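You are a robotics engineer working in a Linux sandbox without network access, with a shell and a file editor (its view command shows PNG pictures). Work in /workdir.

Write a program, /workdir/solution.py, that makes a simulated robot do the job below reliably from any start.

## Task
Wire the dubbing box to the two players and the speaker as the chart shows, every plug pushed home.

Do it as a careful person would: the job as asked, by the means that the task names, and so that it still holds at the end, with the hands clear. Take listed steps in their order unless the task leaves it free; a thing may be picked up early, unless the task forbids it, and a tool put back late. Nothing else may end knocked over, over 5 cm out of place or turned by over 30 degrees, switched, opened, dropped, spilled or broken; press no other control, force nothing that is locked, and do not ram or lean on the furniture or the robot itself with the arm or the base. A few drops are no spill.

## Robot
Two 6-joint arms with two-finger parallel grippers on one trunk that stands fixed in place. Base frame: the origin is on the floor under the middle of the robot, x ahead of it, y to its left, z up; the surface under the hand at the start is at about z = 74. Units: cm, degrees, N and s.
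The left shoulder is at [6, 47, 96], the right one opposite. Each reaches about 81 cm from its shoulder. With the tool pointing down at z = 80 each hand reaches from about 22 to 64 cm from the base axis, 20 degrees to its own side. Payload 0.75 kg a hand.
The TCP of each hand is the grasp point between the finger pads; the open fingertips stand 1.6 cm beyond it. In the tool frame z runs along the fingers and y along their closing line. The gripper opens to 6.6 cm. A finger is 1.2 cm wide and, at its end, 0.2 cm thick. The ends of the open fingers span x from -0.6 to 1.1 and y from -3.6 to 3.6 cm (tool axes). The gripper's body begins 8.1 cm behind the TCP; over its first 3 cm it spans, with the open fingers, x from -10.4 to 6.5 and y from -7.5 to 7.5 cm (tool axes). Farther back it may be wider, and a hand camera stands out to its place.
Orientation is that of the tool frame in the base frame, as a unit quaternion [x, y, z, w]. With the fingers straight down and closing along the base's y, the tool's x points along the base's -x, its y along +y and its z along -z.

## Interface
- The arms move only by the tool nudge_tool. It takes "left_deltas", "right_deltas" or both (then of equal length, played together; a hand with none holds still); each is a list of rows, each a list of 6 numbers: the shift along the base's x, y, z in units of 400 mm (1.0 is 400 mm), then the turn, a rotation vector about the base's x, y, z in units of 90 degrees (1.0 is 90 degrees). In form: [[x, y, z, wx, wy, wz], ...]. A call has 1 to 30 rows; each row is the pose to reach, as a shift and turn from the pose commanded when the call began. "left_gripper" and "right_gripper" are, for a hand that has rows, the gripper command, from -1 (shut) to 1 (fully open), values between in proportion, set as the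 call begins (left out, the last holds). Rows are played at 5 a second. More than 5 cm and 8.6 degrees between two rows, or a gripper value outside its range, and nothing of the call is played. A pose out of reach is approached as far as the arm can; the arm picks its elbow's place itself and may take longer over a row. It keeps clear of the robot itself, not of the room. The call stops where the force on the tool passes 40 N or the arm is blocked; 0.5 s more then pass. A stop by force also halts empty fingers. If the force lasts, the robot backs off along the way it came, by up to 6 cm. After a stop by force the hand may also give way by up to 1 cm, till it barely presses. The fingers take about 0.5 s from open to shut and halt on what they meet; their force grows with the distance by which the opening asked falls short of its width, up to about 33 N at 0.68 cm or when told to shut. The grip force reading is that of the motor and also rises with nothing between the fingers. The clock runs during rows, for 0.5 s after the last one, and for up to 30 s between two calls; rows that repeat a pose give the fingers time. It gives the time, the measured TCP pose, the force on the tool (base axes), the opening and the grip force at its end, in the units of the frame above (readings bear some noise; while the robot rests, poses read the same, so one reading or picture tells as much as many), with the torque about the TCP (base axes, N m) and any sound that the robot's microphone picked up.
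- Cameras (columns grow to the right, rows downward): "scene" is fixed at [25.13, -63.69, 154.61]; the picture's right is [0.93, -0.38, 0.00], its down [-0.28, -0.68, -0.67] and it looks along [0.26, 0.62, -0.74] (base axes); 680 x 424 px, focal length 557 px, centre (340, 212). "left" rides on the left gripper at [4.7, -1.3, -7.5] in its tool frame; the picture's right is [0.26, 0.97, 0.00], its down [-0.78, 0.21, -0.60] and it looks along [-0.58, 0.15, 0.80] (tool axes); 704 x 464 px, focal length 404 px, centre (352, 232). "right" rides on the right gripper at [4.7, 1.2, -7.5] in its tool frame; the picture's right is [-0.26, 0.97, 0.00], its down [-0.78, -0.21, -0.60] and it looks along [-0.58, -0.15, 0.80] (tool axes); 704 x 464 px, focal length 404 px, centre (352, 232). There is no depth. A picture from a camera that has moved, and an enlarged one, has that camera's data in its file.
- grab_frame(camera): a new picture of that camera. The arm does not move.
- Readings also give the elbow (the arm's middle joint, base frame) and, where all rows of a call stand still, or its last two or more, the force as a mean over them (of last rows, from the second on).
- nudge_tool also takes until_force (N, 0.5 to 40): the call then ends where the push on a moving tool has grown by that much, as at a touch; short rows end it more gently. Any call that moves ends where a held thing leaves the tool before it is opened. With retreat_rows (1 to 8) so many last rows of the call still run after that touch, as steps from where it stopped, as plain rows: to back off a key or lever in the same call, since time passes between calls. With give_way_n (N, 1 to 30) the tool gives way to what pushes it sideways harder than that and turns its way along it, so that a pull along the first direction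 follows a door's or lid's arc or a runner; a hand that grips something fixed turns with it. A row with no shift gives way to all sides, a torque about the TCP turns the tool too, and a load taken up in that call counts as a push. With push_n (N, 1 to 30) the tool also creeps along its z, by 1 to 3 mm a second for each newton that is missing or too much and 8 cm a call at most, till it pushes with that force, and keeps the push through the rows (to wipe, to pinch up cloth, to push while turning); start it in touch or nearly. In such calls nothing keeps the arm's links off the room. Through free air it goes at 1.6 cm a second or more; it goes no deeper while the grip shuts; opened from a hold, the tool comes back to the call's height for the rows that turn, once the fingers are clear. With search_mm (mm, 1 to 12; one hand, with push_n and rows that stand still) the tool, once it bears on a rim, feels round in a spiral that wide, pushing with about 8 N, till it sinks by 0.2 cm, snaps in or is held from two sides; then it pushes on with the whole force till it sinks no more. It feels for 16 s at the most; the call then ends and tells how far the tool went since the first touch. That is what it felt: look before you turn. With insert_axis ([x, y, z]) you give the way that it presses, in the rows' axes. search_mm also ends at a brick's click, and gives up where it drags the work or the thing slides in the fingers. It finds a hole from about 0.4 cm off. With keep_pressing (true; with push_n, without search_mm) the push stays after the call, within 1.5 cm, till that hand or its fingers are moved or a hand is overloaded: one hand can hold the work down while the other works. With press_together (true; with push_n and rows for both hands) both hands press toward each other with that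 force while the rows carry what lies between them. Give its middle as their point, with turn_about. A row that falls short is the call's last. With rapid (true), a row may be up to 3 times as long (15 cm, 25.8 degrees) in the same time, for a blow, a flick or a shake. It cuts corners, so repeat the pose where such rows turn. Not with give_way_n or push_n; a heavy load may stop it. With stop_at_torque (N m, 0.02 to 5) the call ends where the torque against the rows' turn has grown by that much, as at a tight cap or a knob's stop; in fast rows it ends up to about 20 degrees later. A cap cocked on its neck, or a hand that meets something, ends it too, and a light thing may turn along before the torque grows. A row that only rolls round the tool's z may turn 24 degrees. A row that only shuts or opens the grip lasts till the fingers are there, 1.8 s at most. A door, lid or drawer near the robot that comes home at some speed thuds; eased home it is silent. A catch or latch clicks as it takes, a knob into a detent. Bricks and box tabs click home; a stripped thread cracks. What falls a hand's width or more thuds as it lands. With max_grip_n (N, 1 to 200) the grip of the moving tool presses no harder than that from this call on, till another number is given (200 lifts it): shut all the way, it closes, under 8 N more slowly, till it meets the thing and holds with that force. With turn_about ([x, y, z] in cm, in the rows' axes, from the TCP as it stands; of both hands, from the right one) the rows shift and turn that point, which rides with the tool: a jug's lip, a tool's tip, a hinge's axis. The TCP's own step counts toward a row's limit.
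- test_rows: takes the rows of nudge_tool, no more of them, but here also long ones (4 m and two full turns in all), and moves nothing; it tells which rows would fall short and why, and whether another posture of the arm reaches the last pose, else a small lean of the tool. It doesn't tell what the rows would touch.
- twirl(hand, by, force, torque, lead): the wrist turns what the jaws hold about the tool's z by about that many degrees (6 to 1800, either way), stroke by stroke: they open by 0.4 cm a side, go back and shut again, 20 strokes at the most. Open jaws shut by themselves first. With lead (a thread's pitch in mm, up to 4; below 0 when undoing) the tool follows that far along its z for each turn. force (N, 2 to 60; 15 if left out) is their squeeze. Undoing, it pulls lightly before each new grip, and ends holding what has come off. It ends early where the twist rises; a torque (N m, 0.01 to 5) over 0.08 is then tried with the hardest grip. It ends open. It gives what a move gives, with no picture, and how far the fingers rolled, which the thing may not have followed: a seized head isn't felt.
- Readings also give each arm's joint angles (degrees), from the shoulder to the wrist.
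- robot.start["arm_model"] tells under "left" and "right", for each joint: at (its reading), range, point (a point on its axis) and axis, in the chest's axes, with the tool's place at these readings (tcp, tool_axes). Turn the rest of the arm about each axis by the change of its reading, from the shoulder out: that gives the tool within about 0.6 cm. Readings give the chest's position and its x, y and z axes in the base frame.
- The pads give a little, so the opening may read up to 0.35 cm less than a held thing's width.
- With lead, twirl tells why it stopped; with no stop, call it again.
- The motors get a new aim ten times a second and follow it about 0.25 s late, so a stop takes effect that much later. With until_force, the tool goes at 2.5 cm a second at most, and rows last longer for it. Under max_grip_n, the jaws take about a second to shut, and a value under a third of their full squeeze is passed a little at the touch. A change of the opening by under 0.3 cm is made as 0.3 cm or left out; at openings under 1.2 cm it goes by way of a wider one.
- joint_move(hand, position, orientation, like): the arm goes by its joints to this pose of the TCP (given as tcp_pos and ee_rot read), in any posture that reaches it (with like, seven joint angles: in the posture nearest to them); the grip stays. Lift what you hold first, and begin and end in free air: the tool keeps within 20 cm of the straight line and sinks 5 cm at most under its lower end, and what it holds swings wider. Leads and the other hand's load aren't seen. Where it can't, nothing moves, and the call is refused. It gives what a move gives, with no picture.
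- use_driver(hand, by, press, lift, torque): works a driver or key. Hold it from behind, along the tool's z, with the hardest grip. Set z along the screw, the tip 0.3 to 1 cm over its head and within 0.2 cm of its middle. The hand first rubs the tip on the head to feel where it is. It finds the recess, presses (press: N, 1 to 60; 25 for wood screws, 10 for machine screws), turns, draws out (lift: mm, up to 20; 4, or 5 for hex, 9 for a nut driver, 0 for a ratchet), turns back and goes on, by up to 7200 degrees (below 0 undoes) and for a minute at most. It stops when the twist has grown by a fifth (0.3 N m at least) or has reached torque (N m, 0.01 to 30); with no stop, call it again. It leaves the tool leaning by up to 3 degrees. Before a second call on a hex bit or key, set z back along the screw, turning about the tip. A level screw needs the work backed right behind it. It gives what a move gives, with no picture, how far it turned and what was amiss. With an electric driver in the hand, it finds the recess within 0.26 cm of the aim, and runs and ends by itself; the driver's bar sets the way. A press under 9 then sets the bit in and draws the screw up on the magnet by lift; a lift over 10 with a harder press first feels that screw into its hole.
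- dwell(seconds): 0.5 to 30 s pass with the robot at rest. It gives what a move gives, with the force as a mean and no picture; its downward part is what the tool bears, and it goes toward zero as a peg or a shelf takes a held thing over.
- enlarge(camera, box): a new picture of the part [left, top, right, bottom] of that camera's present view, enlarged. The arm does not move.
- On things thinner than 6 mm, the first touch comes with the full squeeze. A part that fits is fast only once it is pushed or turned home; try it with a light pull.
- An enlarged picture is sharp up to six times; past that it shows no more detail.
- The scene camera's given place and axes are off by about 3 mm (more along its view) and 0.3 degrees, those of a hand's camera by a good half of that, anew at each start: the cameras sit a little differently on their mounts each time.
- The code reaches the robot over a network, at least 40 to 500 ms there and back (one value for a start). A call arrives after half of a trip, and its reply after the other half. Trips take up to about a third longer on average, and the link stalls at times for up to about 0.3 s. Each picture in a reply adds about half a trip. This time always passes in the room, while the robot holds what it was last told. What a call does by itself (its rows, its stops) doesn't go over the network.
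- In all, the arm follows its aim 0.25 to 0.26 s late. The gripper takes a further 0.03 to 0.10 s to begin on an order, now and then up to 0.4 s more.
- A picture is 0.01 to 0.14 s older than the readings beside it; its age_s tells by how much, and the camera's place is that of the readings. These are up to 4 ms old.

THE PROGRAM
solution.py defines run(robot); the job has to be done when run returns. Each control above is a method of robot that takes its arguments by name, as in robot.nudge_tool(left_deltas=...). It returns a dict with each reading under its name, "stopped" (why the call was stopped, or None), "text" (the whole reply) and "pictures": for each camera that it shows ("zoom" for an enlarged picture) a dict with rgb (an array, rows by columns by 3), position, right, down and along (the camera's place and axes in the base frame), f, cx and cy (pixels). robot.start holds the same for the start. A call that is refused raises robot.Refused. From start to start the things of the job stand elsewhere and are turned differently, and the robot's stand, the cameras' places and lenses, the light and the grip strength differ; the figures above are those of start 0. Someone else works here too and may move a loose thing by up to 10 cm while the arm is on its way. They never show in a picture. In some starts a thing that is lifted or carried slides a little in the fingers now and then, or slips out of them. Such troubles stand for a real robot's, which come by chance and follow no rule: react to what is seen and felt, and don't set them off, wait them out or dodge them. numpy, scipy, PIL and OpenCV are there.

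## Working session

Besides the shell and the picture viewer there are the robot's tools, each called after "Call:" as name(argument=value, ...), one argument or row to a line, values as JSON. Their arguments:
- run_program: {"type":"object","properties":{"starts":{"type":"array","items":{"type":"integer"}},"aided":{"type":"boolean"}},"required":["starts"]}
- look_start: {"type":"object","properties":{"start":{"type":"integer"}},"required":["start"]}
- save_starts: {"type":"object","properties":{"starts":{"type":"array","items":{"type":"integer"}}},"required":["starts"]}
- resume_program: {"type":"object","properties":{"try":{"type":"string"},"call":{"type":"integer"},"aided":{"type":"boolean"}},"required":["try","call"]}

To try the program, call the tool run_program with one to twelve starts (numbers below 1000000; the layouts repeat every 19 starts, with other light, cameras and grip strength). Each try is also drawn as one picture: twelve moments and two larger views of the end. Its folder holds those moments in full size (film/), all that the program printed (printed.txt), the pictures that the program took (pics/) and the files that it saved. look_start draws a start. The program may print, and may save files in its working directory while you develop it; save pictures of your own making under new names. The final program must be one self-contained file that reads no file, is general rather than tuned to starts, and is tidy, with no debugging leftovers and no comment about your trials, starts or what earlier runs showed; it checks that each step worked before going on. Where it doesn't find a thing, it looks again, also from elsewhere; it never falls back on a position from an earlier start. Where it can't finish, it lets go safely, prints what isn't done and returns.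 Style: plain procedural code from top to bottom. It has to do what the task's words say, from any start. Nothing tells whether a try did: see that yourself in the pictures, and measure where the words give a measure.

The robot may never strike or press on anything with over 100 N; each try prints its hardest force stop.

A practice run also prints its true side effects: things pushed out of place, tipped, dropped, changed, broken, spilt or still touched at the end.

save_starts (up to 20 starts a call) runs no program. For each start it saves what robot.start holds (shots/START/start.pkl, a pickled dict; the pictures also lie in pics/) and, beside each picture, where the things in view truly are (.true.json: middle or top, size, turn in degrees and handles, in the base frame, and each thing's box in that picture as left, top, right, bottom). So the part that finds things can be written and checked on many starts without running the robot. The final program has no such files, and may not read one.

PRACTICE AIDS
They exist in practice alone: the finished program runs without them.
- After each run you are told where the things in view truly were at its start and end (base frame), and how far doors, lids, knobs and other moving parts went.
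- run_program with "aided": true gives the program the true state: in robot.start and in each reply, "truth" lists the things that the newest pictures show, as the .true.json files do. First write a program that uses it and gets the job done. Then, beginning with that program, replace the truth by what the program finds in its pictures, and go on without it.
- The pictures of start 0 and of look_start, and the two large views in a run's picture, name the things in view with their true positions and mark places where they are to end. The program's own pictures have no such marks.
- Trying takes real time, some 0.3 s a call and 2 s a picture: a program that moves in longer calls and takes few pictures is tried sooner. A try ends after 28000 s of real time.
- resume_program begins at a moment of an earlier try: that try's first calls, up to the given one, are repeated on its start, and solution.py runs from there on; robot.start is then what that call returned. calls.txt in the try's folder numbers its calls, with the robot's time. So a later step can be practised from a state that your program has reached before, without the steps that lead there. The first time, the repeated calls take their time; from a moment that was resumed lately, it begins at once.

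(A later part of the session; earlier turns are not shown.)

View /workdir/view/m.png

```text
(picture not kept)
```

```bash
cd /workdir && ls . src dev runs && cat build.py && cat src/p1_arm.py
```

```text
.:
build.py
dev
pics
runs
shots
solution.py
src
start0
view

dev:
__pycache__
cal0.pkl
cal6.pkl
cal8.pkl
discs.py
e1.py
e2.py
ld.py
lib.py
mont.py
obs0.pkl
obs6.pkl
obs8.pkl
sol.py
t1.py
t2.py
t3.py
t4.py
t5.py
t6.py
t7.py
t8.py
t9.py

runs:
002_start0
003_start0
003_start6
003_start8
004_start1
005_start1
005_start12

src:
dbg.py
p1_arm.py
p2_sockets.py
p3_plugs.py
import sys,glob,re
# python3 build.py [main-file|final]
parts=sorted(glob.glob('/workdir/src/p*.py')); txt=''.join(open(p).read() for p in parts)
arg=sys.argv[1] if len(sys.argv)>1 else None
dbg=open('/workdir/src/dbg.py').read()
open('/workdir/dev/sol.py','w').write(txt+dbg)
if arg=='final':
    open('/workdir/solution.py','w').write(''.join(l for l in txt.splitlines(True) if '#DBG' not in l).rstrip()+'\n')
elif arg=='dev': open('/workdir/solution.py','w').write(txt+dbg+'\nrun=logged(run)\n')
elif arg: open('/workdir/solution.py','w').write(txt+dbg+open(arg).read()+'\nrun=logged(run)\n')
import cv2
import numpy as np
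from scipy import ndimage
from scipy.optimize import least_squares
from scipy.spatial.transform import Rotation

HANDS = ("left", "right")
SIDE = {"left": 1, "right": -1}
UP = np.array([0.0, 0.0, 1.0])

# The arm: lengths in cm, joint limits in the angles that forward() takes.
UPPER_ARM, FOREARM, HAND_LENGTH = 30.58, 30.0, 19.97
JOINT_LOW = np.radians([-170, -85, 8, -170, -100, -170])
JOINT_HIGH = np.radians([170, 79, 160, 170, 121, 170])
FULL_OPENING = 6.6


# ---------------------------------------------------------------- geometry

def unit(v):
    v = np.asarray(v, float)
    return v / np.linalg.norm(v, axis=-1, keepdims=True)


def turn_matrix(vector):
    return Rotation.from_rotvec(vector).as_matrix()


def turn_vector(matrix):
    return Rotation.from_matrix(matrix).as_rotvec()


def about(axis, angle):
    """Rotation matrices about the x (0), y (1) or z (2) axis."""
    angle = np.asarray(angle, float)
    i, j = (axis + 1) % 3, (axis + 2) % 3
    m = np.zeros(angle.shape + (3, 3))
    m[..., axis, axis] = 1
    m[..., i, i] = m[..., j, j] = np.cos(angle)
    m[..., j, i] = np.sin(angle)
    m[..., i, j] = -np.sin(angle)
    return m


def wrap(angle):
    return (angle + np.pi) % (2 * np.pi) - np.pi


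def level(heading):
    return np.array([np.cos(heading), np.sin(heading), 0.0])


def tool_frame(heading, lean, roll=0.0):
    """Tool axes over a level line: the fingers lean forward along it and are rolled about it."""
    return about(2, heading) @ about(0, roll) @ about(1, np.pi - lean)


def forward(arm, q):
    """TCP and tool axes for joint angles (any number of postures at once)."""
    upper = about(2, q[..., 0]) @ about(1, q[..., 1])
    fore = upper @ about(1, q[..., 2])
    tool = fore @ about(2, q[..., 3]) @ about(1, q[..., 4]) @ about(2, q[..., 5])
    reach = UPPER_ARM * upper[..., 2] + FOREARM * fore[..., 2] + HAND_LENGTH * tool[..., 2]
    return arm["shoulder"] + reach, tool


def inverse(arm, p, axes, near=None):
    """Joint angles for a tool pose; out of reach, those of the stretched arm."""
    wrist = p - HAND_LENGTH * axes[:, 2] - arm["shoulder"]
    out = np.hypot(wrist[0], wrist[1])
    span = np.clip(np.hypot(out, wrist[2]), 1.0, UPPER_ARM + FOREARM - 1e-6)
    swing = np.arctan2(wrist[1], wrist[0])
    lift = np.arctan2(out, wrist[2]) - np.arccos((UPPER_ARM**2 + span**2 - FOREARM**2) / (2 * UPPER_ARM * span))
    bend = np.arccos((span**2 - UPPER_ARM**2 - FOREARM**2) / (2 * UPPER_ARM * FOREARM))
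    m = (about(2, swing) @ about(1, lift + bend)).T @ axes
    q = np.array([swing, lift, bend, np.arctan2(m[1, 2], m[0, 2]),
                  np.arccos(np.clip(m[2, 2], -1, 1)), np.arctan2(m[2, 1], -m[2, 0])])
    if near is not None:
        flipped = np.r_[q[:3], wrap(q[3] + np.pi), -q[4], wrap(q[5] + np.pi)]
        if np.abs(flipped - near).sum() < np.abs(q - near).sum():
            return flipped
    return q


def jacobian(arm, q, point=(0, 0, 0)):
    """Shift (cm) and turn of a point of the tool for each radian of each joint."""
    p, axes = forward(arm, q + 1e-5 * np.vstack([np.zeros(6), np.eye(6)]))
    p = p + axes @ np.asarray(point, float)
    return np.hstack([p[1:] - p[0], turn_vector(axes[1:] @ axes[0].T)]).T / 1e-5


# ---------------------------------------------------------------- arms and cameras

def camera_axes(picture):
    axes = np.stack([picture["right"], picture["down"], picture["along"]], 1)
    return Rotation.from_matrix(axes).as_matrix()


def new_arm(robot, hand):
    """All that is known about one arm. Its joint and camera errors are measured later."""
    model, picture = robot.start["arm_model"][hand], robot.start["pictures"][hand]
    chest = np.array(robot.start["chest position"])
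    tool = Rotation.from_matrix(np.array(model["tool_axes"]).T).as_matrix()
    arm = {"robot": robot, "hand": hand, "side": SIDE[hand], "shoulder": chest + model["point"][1],
           "eye": tool.T @ (picture["position"] - chest - model["tcp"]),
           "eye_axes": tool.T @ camera_axes(picture), "error": np.zeros(12)}
    take_readings(arm, robot.start)
    return arm


def take_readings(arm, reply):
    hand = arm["hand"]
    read = np.array(reply[hand + "_joint angles"])[[0, 1, 3, 4, 5, 6]]
    rough = np.radians(read * [-arm["side"], 1, 1, -arm["side"], 1, -arm["side"]])
    axes = Rotation.from_quat(reply[hand + "_ee_rot"]).as_matrix()
    arm["read"] = inverse(arm, np.array(reply[hand + "_tcp_pos"]), axes, rough)
    arm["force"] = np.array(reply.get(hand + "_mean force", reply[hand + "_force"]))
    arm["torque"] = np.array(reply[hand + "_torque"])
    arm["opening"] = reply[hand + "_opening"]
    arm["stopped"] = reply["stopped"]
    arm["told"] = reply["text"]


def joints(arm):
    return arm["read"] + arm["error"][:6]


def tool_pose(arm):
    return forward(arm, joints(arm))


def eye_pose(arm, read, error):
    """Where the hand's camera truly is at these joint readings."""
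    p, axes = forward(arm, read + error[:6])
    return p + axes @ (arm["eye"] + error[6:9]), axes @ turn_matrix(error[9:]) @ arm["eye_axes"]


def place_view(view):
    arm = view["arm"]
    view["at"], view["axes"] = eye_pose(arm, view["read"], arm["error"])
    view["tool"] = forward(arm, view["read"] + arm["error"][:6])
    return view


def make_view(arm, picture):
    axes = camera_axes(picture) @ arm["eye_axes"].T
    read = inverse(arm, picture["position"] - axes @ arm["eye"], axes, arm["read"])
    return place_view({"arm": arm, "read": read, "rgb": picture["rgb"], "f": picture["f"], "opening": arm["opening"],
                       "centre": np.array([picture["cx"], picture["cy"]]) - 0.5})


def look(arm):
    return make_view(arm, arm["robot"].grab_frame(camera=arm["hand"])["pictures"][arm["hand"]])


def project(view, points):
    local = (np.asarray(points) - view["at"]) @ view["axes"]
    return view["centre"] + view["f"] * local[..., :2] / np.maximum(local[..., 2:], 0.05)


def sample(image, pixels):
    """The image's values at fractional pixels; zero outside it."""
    flat = np.clip(pixels, -9, 9999).reshape(pixels.shape[0], -1, 2).astype(np.float32)
    return cv2.remap(image, flat, None, cv2.INTER_LINEAR).reshape(pixels.shape[:-1] + image.shape[2:])


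def nudge(arm, rows, opening=None, **options):
    """Play rows of shift (cm) and turn (radians) with one arm."""
    hand = arm["hand"]
    options[hand + "_deltas"] = (np.atleast_2d(rows) / np.repeat([40, np.pi / 2], 3)).tolist()
    if opening is not None:
        options[hand + "_gripper"] = float(np.clip(2 * opening / FULL_OPENING - 1, -1, 1))
    take_readings(arm, arm["robot"].nudge_tool(**options))
    return arm["stopped"] is None


def route(arm, q, poses, step=3.0):
    """Postures along straight lines from the posture q through the poses, in small steps."""
    p, axes = forward(arm, q)
    postures = [q]
    for goal, goal_axes in poses:
        shift, turn = goal - p, turn_vector(goal_axes @ axes.T)
        count = int(np.ceil(max(np.linalg.norm(shift) / step, np.linalg.norm(turn) / np.radians(7), 1)))
        for part in np.arange(1, count + 1) / count:
            postures.append(inverse(arm, p + part * shift, turn_matrix(part * turn) @ axes, postures[-1]))
        p, axes = goal, goal_axes
    return np.array(postures)


def follow(arm, postures, opening=None, settle=1, **options):
    """Move through true postures, the first of which is the present one."""
    p, axes = forward(arm, np.vstack([postures] + [postures[-1]] * settle) - arm["error"][:6])
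    for first in range(0, len(p) - 1, 30):
        part = slice(first + 1, first + 31)
        rows = np.hstack([p[part] - p[first], turn_vector(axes[part] @ axes[first].T)])
        if not nudge(arm, rows, opening, **options):
            return False
    return True


def move(arm, *poses, step=3.0, **options):
    return follow(arm, route(arm, joints(arm), poses, step), **options)
```

```bash
cd /workdir && cat src/p2_sockets.py
```

```text
# ---------------------------------------------------------------- sockets and calibration

# The sockets from left to right: name, unit, place on its panel (cm to the left), light or dark collar.
SOCKETS = [("speaker INPUT", 0, 0.0, 1), ("tape LEFT", 1, 2.25, -1), ("tape RIGHT", 1, -2.25, -1)]
SOCKETS += [("port %d" % (k + 1), 2, 10.0 - 4 * k, 1) for k in range(6)]
SOCKETS += [("video VIDEO", 3, 4.5, 1), ("video LEFT", 3, 0.0, 1), ("video RIGHT", 3, -4.5, 1)]
SOCKET_NAME = [s[0] for s in SOCKETS]
SOCKET_UNIT, SOCKET_PLACE, SOCKET_SHADE = (np.array([s[k] for s in SOCKETS]) for k in (1, 2, 3))
UNIT_PLACE = np.array([38.0, 20.3, 0.0, -24.5])     # roughly, when the units stand side by side
UNIT_LEFT = np.array([6.5, 13.3, 13.5, 9.6])        # the panels' ends, from the middle of their sockets
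UNIT_RIGHT = np.array([-3.5, -5.8, -13.5, -20.4])
UNIT_HEIGHT = np.array([17.0, 11.0, 9.0, 10.5])
COLLAR_RADIUS = 0.85
SOCKET_HEIGHT = 4.0
ERROR_SPREAD = np.r_[np.radians([1.2, 0.8, 0.8, 3.5, 2.0, 2.0]), [0.15] * 3, np.radians([0.2] * 3)]
SPOKES = np.stack([np.cos(np.arange(36) * np.pi / 18), np.sin(np.arange(36) * np.pi / 18)], 1)


def fit_ellipse(points):
    """Middle, half axes (as columns) and relative roughness of the ellipse through the points."""
    middle, size, angle = cv2.fitEllipse(points.astype(np.float32))
    shape = about(2, np.radians(angle))[:2, :2] * np.maximum(np.nan_to_num(size), 0.1) / 2
    radii = np.linalg.norm((points - middle) @ np.linalg.inv(shape).T, axis=1)
    return np.array(middle), shape, radii.std()


def refine_collar(grey, middle, shape, shade):
    """The exact outline of a roughly known collar, or None if it is no collar."""
    steps = np.linspace(0.7, 1.3, 37)
    profile = shade * sample(grey, middle + steps[:, None, None] * (SPOKES @ shape.T))
    inner, outer = np.median(profile[:3]), np.median(profile[-3:])
    contrast = inner - outer
    if contrast < max(10, (0.2 if shade > 0 else 0.38) * max(abs(inner), abs(outer))):
        return None
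    drop = np.maximum(profile[:-1] - profile[1:], 0) ** 2 + 1e-9
    edge = (steps[1:] + steps[:-1]) / 2 @ drop / drop.sum(0)
    middle, shape, rough = fit_ellipse(middle + edge[:, None] * (SPOKES @ shape.T))
    hole, collar = sample(grey, middle + np.array([0.05, 0.65])[:, None, None] * (SPOKES @ shape.T))
    if not rough < 0.025 or collar.std() > 0.15 * contrast:
        return None
    if shade > 0 and collar.mean() - hole.mean() < 0.25 * contrast:
        return None
    return {"pixel": middle, "shape": shape, "shade": shade}


def find_collars(view):
    """The round collars of the empty sockets in a picture, with their places in the camera's frame."""
    grey = cv2.GaussianBlur(view["rgb"].astype(np.float32).mean(2), (0, 0), 0.7)
    found = []
    for threshold in np.geomspace(20, 235, 26):
        for shade in (1, -1):
            mask = (shade * grey > shade * threshold).astype(np.uint8)
            outlines, tree = cv2.findContours(mask, cv2.RETR_CCOMP, cv2.CHAIN_APPROX_NONE)
            for outline, links in zip(outlines, tree[0] if outlines else []):
                if links[3] >= 0 or not 20 <= len(outline) <= 700:
                    continue
                middle, shape, rough = fit_ellipse(outline[:, 0])
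                small, large = np.sort(np.linalg.norm(shape, axis=0))
                if small < max(3, 0.3 * large) or not rough * small < 0.35 + 0.024 * small:
                    continue
                if any(np.linalg.norm(middle - c["pixel"]) < 3 and c["shade"] == shade
                       and 0.7 < large / np.linalg.norm(c["shape"], axis=0).max() < 1.4 for c in found):
                    continue
                collar = refine_collar(grey, middle, shape * (1 + 0.5 / large), shade)
                if collar:
                    found.append(collar)
    for collar in found:
        ray = np.r_[(collar["pixel"] - view["centre"]) / view["f"], 1]
        across = (np.eye(3) - np.outer(unit(ray), unit(ray)))[:, :2] @ collar["shape"] / view["f"]
        collar["local"] = ray * COLLAR_RADIUS / np.linalg.norm(across, 2)
    return found


def name_collars(views, table):
    """Decide which socket each collar in the views is, and return the sockets' rough places.

    A beam search over the views; each guess carries a linear estimate of both arms' joint errors, of the
    row of units (place, slant, stretch, height) and of each unit's own shift and turn."""
    along = UNIT_PLACE[SOCKET_UNIT] + SOCKET_PLACE
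    design = np.zeros((len(SOCKETS), 3, 29))
    design[:, :, 12:15] = np.eye(3)
    design[:, 0, 15] = design[:, 1, 16] = along
    for k, owner in enumerate(SOCKET_UNIT):
        design[k, :2, 17 + 2 * owner:19 + 2 * owner] = np.eye(2)
        design[k, 0, 25 + owner] = SOCKET_PLACE[k]
    mean = np.r_[np.zeros(12), 55, 0, table + SOCKET_HEIGHT, 0, 1, np.zeros(12)]
    spread = np.r_[ERROR_SPREAD[:6], ERROR_SPREAD[:6], 15, 25, 1.5, 0.25, 0.015, [3.5] * 2, [2.0, 1.0] * 3, [0.2] * 4]
    beam = [(0.0, mean, np.diag(spread**2), [])]
    unexplained = 14.0
    for view in views:
        arm, seen = view["arm"], []
        for collar in view["collars"]:
            collar["socket"] = None
            ray = view["axes"] @ collar["local"]
            point = view["at"] + ray
            if abs(point[2] - table - SOCKET_HEIGHT) < 6 and np.linalg.norm(ray) < 52 and 30 < point[0] < 78:
                moved = np.zeros((3, 29))
                first = 6 * HANDS.index(arm["hand"])
                local = (point - view["tool"][0]) @ view["tool"][1]
                moved[:, first:first + 6] = jacobian(arm, view["read"] + arm["error"][:6], local)[:3]
                point = point - moved[:, first:first + 6] @ arm["error"][:6]
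                seen.append((collar, point, design - moved, 0.3**2 * np.eye(3) + 0.04**2 * np.outer(ray, ray)))
        for collar, point, model, noise in sorted(seen, key=lambda s: s[0]["local"][2]):
            grown = []
            for cost, mean, cov, names in beam:
                grown.append((cost + unexplained, mean, cov, names))
                miss = point - model @ mean
                doubt = model @ cov @ model.transpose(0, 2, 1) + noise
                odds = np.einsum("ki,kij,kj->k", miss, np.linalg.inv(doubt), miss)
                width = np.log(np.linalg.det(doubt) / np.linalg.det(noise))
                for k in np.flatnonzero((odds < unexplained) & (SOCKET_SHADE == collar["shade"])):
                    gain = cov @ model[k].T @ np.linalg.inv(doubt[k])
                    grown.append((cost + odds[k] + 0.5 * width[k], mean + gain @ miss[k],
                                  cov - gain @ doubt[k] @ gain.T, names + [(collar, k)]))
            beam = sorted(grown, key=lambda guess: guess[0])[:80]
    for collar, k in beam[0][3]:
        collar["socket"] = k
    return design @ beam[0][1]


def socket_places(units, height):
    """The sockets' places for units given as rows of x, y and the heading into the panel."""
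    x, y, heading = units[SOCKET_UNIT].T
    return np.stack([x - SOCKET_PLACE * np.sin(heading), y + SOCKET_PLACE * np.cos(heading),
                     np.full(len(SOCKETS), height)], 1)


def collar_misfit(eyes, eye_axes, rays, places, headings):
    """Cast the collars' outlines onto their panels: the offset, radius and ovalness of each, over its range."""
    normal = np.stack([np.cos(headings), np.sin(headings), 0 * headings], 1)
    rays = np.einsum("nij,nkj->nki", eye_axes, rays)
    depth = np.einsum("ni,ni->n", places - eyes, normal)[:, None] / np.einsum("nki,ni->nk", rays, normal)
    hits = (eyes - places)[:, None] + rays * depth[..., None]
    flat = np.einsum("nki,ni->nk", hits, np.cross(UP, normal)) + 1j * hits[..., 2]
    middle = flat.mean(1, keepdims=True)
    for _ in range(2):
        radius = np.abs(flat - middle)
        spoke = (flat - middle) / radius
        excess = radius - radius.mean(1, keepdims=True)
        middle = middle + 2 * (excess * spoke).mean(1, keepdims=True)
    oval = 2 * (excess * spoke**2).mean(1)
    parts = [middle[:, 0].real, middle[:, 0].imag, radius.mean(1) - COLLAR_RADIUS, oval.real, oval.imag]
    return np.stack(parts, 1) / np.linalg.norm(places - eyes, axis=1)[:, None]


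def outline_rays(view, collar):
    pixels = collar["pixel"] + SPOKES[::3] @ collar["shape"].T
    return np.c_[(pixels - view["centre"]) / view["f"], np.ones(len(pixels))]


def calibrate(cell):
    """Fit the arms' errors and the units' places to all collars seen so far."""
    arms, views = list(cell["arms"].values()), cell["views"]
    rough = name_collars(views, cell["table"])
    seen = [(view, c) for arm in arms for view in views if view["arm"] is arm
            for c in view["collars"] if c["socket"] is not None]
    if len(seen) < 8:
        return False
    which = np.array([c["socket"] for _, c in seen])
    rays = np.array([outline_rays(view, c) for view, c in seen])
    reads = [np.array([view["read"] for view, _ in seen if view["arm"] is arm]).reshape(-1, 6) for arm in arms]
    heading = np.arctan2(rough[-1, 0] - rough[0, 0], rough[0, 1] - rough[-1, 1])
    units = np.array([np.r_[rough[SOCKET_UNIT == k, :2].mean(0), heading] for k in range(4)])

    def unpack(x):
        return x[:24].reshape(2, 12) * ERROR_SPREAD, units + x[24:36].reshape(4, 3) * [2, 2, 0.15], rough[0, 2] + x[36]

    def misfit(x):
        errors, placed, height = unpack(x)
        eyes, eye_axes = (np.concatenate(part) for part in zip(*map(eye_pose, arms, reads, errors)))
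        off = collar_misfit(eyes, eye_axes, rays, socket_places(placed, height)[which], placed[SOCKET_UNIT[which], 2])
        return np.r_[(off / [6e-4, 6e-4, 1e-3, 4e-4, 4e-4]).ravel(), x]

    first = np.r_[np.ravel([arm["error"] / ERROR_SPREAD for arm in arms]), np.zeros(13)]
    fit = least_squares(misfit, first, loss="soft_l1", f_scale=5, max_nfev=25)
    fit = least_squares(misfit, fit.x, loss="cauchy", f_scale=4, max_nfev=25)
    errors, cell["units"], height = unpack(fit.x)
    cell["table"] = height - SOCKET_HEIGHT
    cell["sockets"] = socket_places(cell["units"], height)
    for arm, error in zip(arms, errors):
        arm["error"] = error
    for view in views:
        place_view(view)
    good = np.abs(fit.fun[:5 * len(seen)].reshape(-1, 5)).max(1) < 5
    cell["sightings"] = np.bincount(which[good], minlength=len(SOCKETS))
    cell["fit"] = (fit.fun[:5 * len(seen)].reshape(-1, 5), good, np.array([np.linalg.norm(c["local"]) for _, c in seen]), which)  #DBG
    return good.mean() > 0.85


def clearance(cell, points):
    """How far in front of the nearest panel the points are; negative behind the panels."""
    offset = np.asarray(points)[..., None, :2] - cell["units"][:, :2]
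    cos, sin = np.cos(cell["units"][:, 2]), np.sin(cell["units"][:, 2])
    before = -offset[..., 0] * cos - offset[..., 1] * sin
    along = offset[..., 1] * cos - offset[..., 0] * sin
    beside = np.maximum(np.maximum(along - UNIT_LEFT, UNIT_RIGHT - along), 0)
    return np.where(beside > 0, np.hypot(np.maximum(before, 0), beside), before).min(-1)
```

```bash
cd /workdir && cat src/p3_plugs.py src/dbg.py dev/e1.py dev/ld.py dev/mont.py
```

```text
# ---------------------------------------------------------------- seeing plugs

HUES = {"red": (3.5, 0.65), "orange": (24, 0.74), "yellow": (47, 0.67), "green": (127, 0.42), "blue": (221, 0.59)}
COLOURS = list(HUES) + ["white"]

# A plug along its axis, from its middle (cm): sleeve, body, pin.
SLEEVE_END, BODY_REAR, BODY_FRONT, PIN_TIP = -2.5, -1.5, 1.1, 2.5
BODY_RADIUS, CORD_RADIUS = 0.65, 0.2


def white_balance(views):
    """A camera's colour cast, taken from the grey surfaces that it has seen."""
    pixels = np.concatenate([view["rgb"][:200:4, ::4].reshape(-1, 3) for view in views]).astype(np.float32)
    pixels = pixels[(pixels.min(1) > 40) & (pixels.min(1) > 0.7 * pixels.max(1))]
    return np.median(pixels / pixels.mean(1, keepdims=True), 0)


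def colour_signal(view, colour):
    """How much of a lead's colour each pixel holds, and the pixel's brightness."""
    rgb = cv2.GaussianBlur(view["rgb"].astype(np.float32), (0, 0), 0.9) / view["arm"]["cast"]
    grey = rgb.mean(2)
    if colour == "white":
        return np.maximum(2 * rgb.min(2) - grey, 0), grey
    pure = cv2.cvtColor(np.float32([[[*HUES[colour], 1]]]), cv2.COLOR_HSV2RGB)[0, 0]
    tint = pure / pure.mean() - 1
    amount = rgb @ (tint / (tint @ tint))
    stray = np.abs(rgb @ (np.cross(tint, unit(np.ones(3))) / (tint @ tint)).astype(np.float32))
    allowed = (0.6 if colour in ("green", "blue") else 0.18) * np.abs(amount) + 2
    return np.maximum(amount, 0) * np.clip(2.5 - 2 * stray / allowed, 0, 1), grey


def colour_share(view, colour, signal, grey, scale):
    """From 0 to 1, how surely each pixel shows the lead, at a scale of so many pixels to the cm."""
    if colour != "white":
        return np.clip((signal / (grey + 6) - 0.3) / 0.35, 0, 1)
    width = int(2.0 * scale) | 1
    ground = cv2.morphologyEx(grey, cv2.MORPH_OPEN, np.ones((width, width), np.uint8))
    return np.clip((signal / (ground + 4) - 1.05) / 0.25, 0, 1) * (signal > 0.75 * grey)


def pixel_rays(view, pixels):
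    rays = np.concatenate([(pixels - view["centre"]) / view["f"], np.ones(pixels.shape[:-1] + (1,))], -1)
    return rays @ view["axes"].T


def plug_outline(middle, axis, eye):
    """Points on a plug's outline as seen from the eye, with tangents, outward directions and which are in sight."""
    ahead = (eye - middle) @ axis
    near = eye - middle - ahead * axis
    height = max(np.linalg.norm(near), 1.0)
    near = unit(near)
    side = np.cross(axis, near)
    rows = []
    for sign in (1, -1):
        rows += [(s, BODY_RADIUS, sign * np.arccos(BODY_RADIUS / height), 0, 0) for s in np.linspace(-1.3, 0.85, 12)]
        graze = np.arccos(np.clip((0.42 + 0.15 * (ahead - BODY_REAR)) / height, -0.9, 0.9))
        rows += [(s, 0.42 + 0.15 * (s - BODY_REAR), sign * graze, 0.15, 0) for s in np.linspace(-2.42, -1.7, 5)]
        rows += [(BODY_FRONT, 0.6, sign * (a if ahead < BODY_FRONT else np.pi - a), 0, 1)
                 for a in np.linspace(0.1, 1.1, 6)]
        rows += [(-1.46, 0.62, sign * (a if ahead > BODY_REAR else np.pi - a), 0, -1) for a in (0.9, 1.05, 1.2)]
    s, radius, angle, slope, end = np.array(rows).T[..., None]
    spoke = np.cos(angle) * near + np.sin(angle) * side
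    tangents = np.where(end == 0, axis + slope * spoke, np.cross(axis, spoke))
    hidden = (slope > 0) & (s > BODY_REAR - 0.1 - 0.5 * abs(ahead - BODY_REAR) / height)
    return middle + s * axis + radius * spoke, tangents, np.where(end == 0, spoke, end * axis), ~hidden[:, 0]


def outline_edges(view, signal, colour, middle, axis, reach):
    """Search up to reach cm across the expected outline for the plug's true edge."""
    points, tangents, outward, usable = plug_outline(middle, axis, view["at"])
    pixels = project(view, points)
    normals = unit((project(view, points + 0.01 * tangents) - pixels) @ [[0, 1], [-1, 0]] + 1e-12)
    normals *= np.sign(np.sum(normals * (project(view, points + 0.01 * outward) - pixels), 1, keepdims=True) + 1e-12)
    scale = view["f"] / max((middle - view["at"]) @ view["axes"][:, 2], 1.0)
    half = max(1.5, 0.035 * scale)
    steps = np.arange(-np.ceil(2 * reach * scale) - 2, np.ceil(2 * reach * scale) + 3) / 2
    inside, outside = (sample(signal, pixels[:, None] + (steps + d)[:, None] * normals[:, None]) for d in (-half, half))
    fall = (inside - outside) / (np.percentile(inside, 80, axis=1, keepdims=True) + 6)
    strength = fall if colour == "white" else fall * np.clip(1.4 - outside / (inside + 1e-3), 0, 1)
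    best = np.argmax(strength * (1 - 0.3 * (steps / steps[-1]) ** 2), 1)
    peak = fall[np.arange(len(best)), best]
    weight = np.maximum(fall - 0.5 * peak[:, None], 0) * (np.abs(steps - steps[best, None]) < 2 * half) + 1e-9
    found = pixels + (weight @ steps / weight.sum(1))[:, None] * normals
    usable &= np.all((pixels > 4) & (pixels < np.array(signal.shape[::-1]) - 5), 1)
    if view["opening"] < 1.7:
        x, y, z = ((points - view["tool"][0]) @ view["tool"][1]).T
        covered = (x < 1.0) & ((x > -0.55) | (y * view["arm"]["eye"][1] > 0))
        usable &= ~(covered & (np.abs(y) > view["opening"] / 2 - 0.15) & (z < 3.5))
    return found, normals, usable, peak > (0.07 if colour == "white" else 0.2), scale


def fit_plug(sights, colour, middle, axis, prior, reaches=(0.3, 0.2, 0.12, 0.08)):
    """Fit a plug's pose to its outline in (view, signal) pairs; prior(middle, axis) gives further misfits."""
    for reach in reaches:
        edges = [outline_edges(view, signal, colour, middle, axis, reach) for view, signal in sights]
        across = np.linalg.svd(axis[None])[2][1:]

        def misfit(x):
            moved, turned = middle + x[:3], unit(axis + x[3:] @ across)
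            parts = []
            for (view, _), (found, normals, usable, strong, scale) in zip(sights, edges):
                off = np.sum((project(view, plug_outline(moved, turned, view["at"])[0]) - found) * normals, 1)
                parts.append(off[usable & strong] / (0.5 + 0.012 * scale))
            return np.concatenate(parts), np.asarray(prior(moved, turned), float)

        x = np.zeros(5)
        off, belief = misfit(x)
        start = np.r_[off, belief]
        slopes = np.array([np.concatenate(misfit(1e-4 * e)) - start for e in np.eye(5)]).T / 1e-4
        for width in (8, 4, 2.5, 2, 2):
            now = start + slopes @ x
            weight = np.r_[1 / (1 + (now[:len(off)] / width) ** 2) ** 2, np.ones(len(belief))]
            firmness = (slopes.T * weight) @ slopes + np.diag([4, 4, 4, 10, 10])
            x = -np.linalg.solve(firmness, (slopes.T * weight) @ start)
        off = misfit(x)[0]
        middle, axis = middle + x[:3], unit(axis + x[3:] @ across)
    in_sight = sum(e[2].sum() for e in edges)
    return {"colour": colour, "middle": middle, "axis": axis, "match": np.sum(np.abs(off) < 2.2) / max(in_sight, 25)}


def lying_pattern(view, spots, headings):
    """Pixels that should, and should not, show the lead if a plug lay at these spots with these headings."""
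    axis = np.stack([np.cos(headings), np.sin(headings), 0 * headings], -1)
    sight = unit(view["at"] - spots)
    side = unit(np.cross(axis, sight))
    slant = np.abs(np.sum(axis * sight, -1))
    rim = BODY_RADIUS * slant / np.sqrt(1 - slant**2)
    marks = [(s, t, 0, 1.0) for s in (-1.25, -0.55, 0.15, 0.85) for t in (-0.45, 0, 0.45)]
    marks += [(-1.9, 0, 0, 1.5), (-2.35, 0, 0, 1.5), (-2.9, 0, 0, 1.5)]
    marks += [(s, t, 0, -0.8) for s in (-1.25, -0.55, 0.15, 0.85) for t in (-0.9, 0.9)]
    marks += [(1.35, t, 1, -1.5) for t in (-0.4, 0, 0.4)] + [(-1.95, t, -0.6, -1.5) for t in (-0.58, 0.58)]
    s, t, extra, weight = np.array(marks).T
    points = spots[:, None] + (s + extra * rim[:, None])[..., None] * axis[:, None] + t[:, None] * side[:, None]
    return project(view, points), weight / weight[weight > 0].sum()


def lying_prior(cell):
    return lambda middle, axis: [(middle[2] - cell["table"] - BODY_RADIUS - 0.05) / 0.15, axis[2] / 0.06]


def find_lying(cell, view, colour):
    """The plugs of one colour that lie on the table in a picture, the surest first."""
    signal, grey = colour_signal(view, colour)
    height = view["at"][2] - cell["table"] - BODY_RADIUS
    share = colour_share(view, colour, signal, grey, view["f"] / max(height, 7.0))
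    thick = cv2.distanceTransform(cv2.medianBlur((share > 0.5).astype(np.uint8), 3), cv2.DIST_L2, 5)
    rows, columns = np.nonzero((thick > 2) & (thick >= cv2.dilate(thick, np.ones((5, 5)))))
    rays = pixel_rays(view, np.stack([columns, rows], 1))
    depth = height / np.maximum(-rays[:, 2], 1e-3)
    radius = thick[rows, columns] * depth / view["f"]
    spots = view["at"] + depth[:, None] * rays
    likely = (radius > 0.34) & (radius < 1.4) & (unit(rays)[:, 2] < -0.3) & (clearance(cell, spots) > 0)
    grid = np.meshgrid(np.radians(np.arange(0, 360, 10)), np.linspace(-1, 1.25, 10), [-0.25, 0, 0.25])
    headings, along, aside = (g.ravel() for g in grid)
    shifts = (about(2, headings) @ np.stack([along, aside, 0 * along], 1)[..., None])[..., 0]
    tried, guesses = [], []
    for spot in spots[likely][np.argsort(np.abs(radius[likely] - BODY_RADIUS))]:
        if len(tried) < 60 and all(np.linalg.norm(spot - other) > 0.7 for other in tried):
            tried.append(spot)
            pixels, weight = lying_pattern(view, spot + shifts, headings)
            scores = sample(share, pixels) @ weight
            best = np.argmax(scores)
            guesses.append((scores[best], spot + shifts[best], level(headings[best])))
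    plugs = []
    for score, middle, axis in sorted(guesses, key=lambda guess: -guess[0])[:10]:
        if score > 0.5 and all(np.linalg.norm(middle - plug["middle"]) > 1.1 for plug in plugs):
            plug = fit_plug([(view, signal)], colour, middle, axis, lying_prior(cell))
            plug["score"] = score
            plug["range"] = np.linalg.norm(plug["middle"] - view["at"])
            if plug["match"] > 0.45:
                plugs.append(plug)
    return sorted(plugs, key=lambda plug: -plug["match"] - plug["score"])


import pickle, time, traceback
np.set_printoptions(precision=2, suppress=True, linewidth=220)
_S = {"n": 0, "log": [], "f": None, "truth": None, "clock": 0}
def D(*a):
    a = [round(float(x), 2) if isinstance(x, (float, np.floating)) else x for x in a]
    print("[%d %.0fs]" % (_S["n"], _S["clock"]), *a, file=_S["f"], flush=True)
class _Proxy:
    def __init__(s, robot): s._r = robot; s.start = robot.start; s.Refused = robot.Refused
    def __getattr__(s, name):
        def call(**kw):
            r = getattr(s._r, name)(**kw)
            _S["n"] += 1; _S["truth"] = r.get("truth"); _S["clock"] = r.get("clock", _S["clock"])
            e = {k: v for k, v in r.items() if k != "pictures"}
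            e["pictures"] = {c: dict(p, rgb=cv2.imencode(".jpg", np.ascontiguousarray(p["rgb"][:, :, ::-1]), [1, 96, cv2.IMWRITE_JPEG_SAMPLING_FACTOR, cv2.IMWRITE_JPEG_SAMPLING_FACTOR_444])[1]) for c, p in r["pictures"].items()}
            _S["log"].append((_S["n"], name, kw, e))
            return r
        return call
def KEEP(name, value): _S["log"].append((_S["n"], "keep", name, pickle.loads(pickle.dumps(value))))
def logged(fn):
    def wrapped(robot):
        _S["f"] = open("dbg.txt", "w"); _S["truth"] = robot.start.get("truth")
        try: fn(_Proxy(robot))
        except Exception:
            D(traceback.format_exc()); raise
        finally: pickle.dump((robot.start, _S["log"]), open("log.pkl", "wb"))
    return wrapped
def SAVE(cell, name=None):
    robots = [a.pop("robot") for a in cell["arms"].values()]
    for v in cell["views"]: v.pop("rgb", None)
    pickle.dump(cell, open("cell_%s.pkl" % (name or _S["n"]), "wb"))
    for a, r in zip(cell["arms"].values(), robots): a["robot"] = r
def LOAD(robot, path):
    cell = pickle.load(open("/workdir/runs/" + path, "rb")); r = robot.dwell(seconds=0.5)
    for a in cell["arms"].values(): a["robot"] = robot; take_readings(a, r)
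    return cell
def TRUE(colour): return [(t["centre"], t["yaw"], t["tilt"]) for t in (_S["truth"] or []) if t["name"] == colour + " plug"]
R_=np.radians
def survey(robot):
    cell={'arms':{h:new_arm(robot,h) for h in HANDS},'table':74.,'views':[]}
    def add(v): v['collars']=find_collars(v); cell['views'].append(v)
    for h,arm in cell['arms'].items(): add(make_view(arm,robot.start['pictures'][h]))
    for h,arm in cell['arms'].items(): move(arm,(np.array([28,arm['side']*40,102.]),tool_frame(0,0)))
    for h,arm in cell['arms'].items():
        s=arm['side']
        for x,y,z,hd,le,ro in [(28,38,97,0,10,0),(28,25,100,40,0,0),(30,20,92,45,25,0),(31,2,92,15,20,30),(30,10,95,-35,10,0),(30,22,90,0,25,-15)]:
            move(arm,(np.array([x,s*y,z],float),tool_frame(R_(-s*hd),R_(le),R_(-s*ro)))); add(look(arm))
        move(arm,(np.array([28,arm['side']*40,102.]),tool_frame(0,0)))
    ok=calibrate(cell); F,g,r,w=cell['fit']
    D(ok,len(g),g.mean(),F[g].std(0),'table',cell['table'],cell['sightings'],(cell['units']*[1,1,57.3]).ravel())
    for a in cell['arms'].values(): D('   ',a['error']*np.r_[[57.3]*6,1,1,1,[57.3]*3])
    return cell
def zoom(arm,X,half):
    at,ax=eye_pose(arm,arm['read'],arm['error']); u=project({'at':at,'axes':ax,'f':404.4,'centre':np.array([352,232])},X)
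    h=np.array([half,half*464/704]); u=np.clip(u,h,[704,464]-h)
    return make_view(arm,arm['robot'].enlarge(camera=arm['hand'],box=[int(x) for x in np.r_[u-h,u+h]])['pictures']['zoom'])
def held(arm,colour,guess,views):
    P,A=views[0]['tool']
    m=P+A@guess[0]; a=A@guess[1]
    def prior(mm,aa):
        l=(mm-P)@A; d=aa@A
        return np.r_[(l-guess[0])/[.5,.2,.3],(d-guess[1])/[.15,.02,.15]]
    f=fit_plug([(v,colour_signal(v,colour)[0]) for v in views],colour,m,a,prior,(0.4,0.3,0.2,0.12,0.08,0.06))
    l=(f['middle']-P)@A; d=f['axis']@A
    D('held',l,d,'lean',np.degrees(np.arctan2(d[2],-d[0])),'tip',l+2.5*d,f['match'],'world',f['middle'],np.degrees(np.arcsin(f['axis'][2])),TRUE(colour))
    return l,d
def pick_test(cell,arm,colour,c,hd,lean=25):
    A=tool_frame(hd,R_(0))
    move(arm,(c+[0,0,12],A),(c+[0,0,5]-3*level(hd),A),opening=4.5); v1=look(arm)
    p=min(find_lying(cell,v1,colour),key=lambda p:np.linalg.norm(p['middle']-c)); D(p)
    hd=np.arctan2(p['axis'][1],p['axis'][0]); A=tool_frame(hd,R_(lean)); loc=np.array([0.25,0,1.1])
    G=p['middle']-0.2*p['axis']-A@loc
    move(arm,(G+[0,0,2.2]-1.0*level(hd),A),opening=3.0); v2=look(arm)
    p=fit_plug([(v,colour_signal(v,colour)[0]) for v in(v1,v2)],colour,p['middle'],p['axis'],lying_prior(cell)); D(p)
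    G=p['middle']-0.2*p['axis']-A@loc
    move(arm,(G+[0,0,1.6],A)); D('err',tool_pose(arm)[0]-G,arm['force'])
    move(arm,(G+[0,0,.5],A),step=.5); D('err',tool_pose(arm)[0]-G,arm['force'])
    move(arm,(G,A),step=.5); D('err',tool_pose(arm)[0]-G,arm['force']); look(arm)
    nudge(arm,np.zeros((2,6)),opening=0); D(arm['opening'],arm['force'],arm['stopped'],TRUE(colour))
    P,A1=tool_pose(arm); g=((p['middle']-P)@A1*[1,0,1],unit(p['axis']@A1*[1,0,1])); D('guess',g)
    held(arm,colour,g,[look(arm)])
    move(arm,(G+[0,0,6],A)); held(arm,colour,g,[look(arm)])
    return g
from sol import *
from mont import mont
import glob
class Rb: pass
def load(run,cellname=None):
    d=glob.glob('/workdir/runs/'+run)[0]
    st,log=pickle.load(open(d+'/log.pkl','rb'))
    cs=sorted(glob.glob(d+'/cell_*.pkl'),key=lambda f:int(f.split('_')[-1][:-4]))
    cell=pickle.load(open('/workdir/runs/'+cellname if cellname else cs[-1],'rb')); V={}
    for n,name,kw,e in log:
        if name=='keep': continue
        if 'left_tcp_pos' in e or 'right_tcp_pos' in e:
            for a in cell['arms'].values():
                if a['hand']+'_tcp_pos' in e: take_readings(a,e)
        if e['pictures'] and kw['camera']!='scene':
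            p=dict(list(e['pictures'].values())[0]); jpg=p['rgb']
            v=make_view(cell['arms'][kw['camera']],p); v['jpg']=jpg; v['truth']=e.get('truth'); v['n']=n; V[n]=Lazy(v); del V[n]['rgb']
    return cell,V,log
class Lazy(dict):
    def __missing__(s,k):
        if k=='rgb': return np.ascontiguousarray(cv2.imdecode(s['jpg'],1)[:,:,::-1])
        raise KeyError(k)
import sys,cv2,numpy as np,glob,os
def mont(ims,out,cols=2,scale=1.0,labels=None):
    H=max(i.shape[0] for i in ims); W=max(i.shape[1] for i in ims); L=[]
    for k,i in enumerate(ims):
        if i.ndim==2: i=cv2.cvtColor(i,cv2.COLOR_GRAY2BGR)
        c=np.zeros((H,W,3),np.uint8); c[:i.shape[0],:i.shape[1]]=i
        c=cv2.resize(c,None,fx=scale,fy=scale,interpolation=cv2.INTER_AREA if scale<1 else cv2.INTER_CUBIC)
        if labels: cv2.putText(c,str(labels[k]),(3,14),0,0.5,(0,255,255),1)
        L.append(c)
    while len(L)%cols: L.append(np.zeros_like(L[0]))
    cv2.imwrite(out,np.vstack([np.hstack(L[i:i+cols]) for i in range(0,len(L),cols)]))
if __name__=='__main__':
    d,cols,scale=sys.argv[1],int(sys.argv[2]),float(sys.argv[3])
    fs=sorted(glob.glob(d+'/pics/*.png'),key=lambda f:(int(os.path.basename(f).split('_')[0]),f))[3:]
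    sel=[fs[int(i)] for i in sys.argv[4:]] or fs
    mont([cv2.imread(f) if 'scene' in f else cv2.imread(f)[::-1,::-1] for f in sel],'/workdir/view/m.png',cols,scale,[os.path.basename(f) for f in sel])
```

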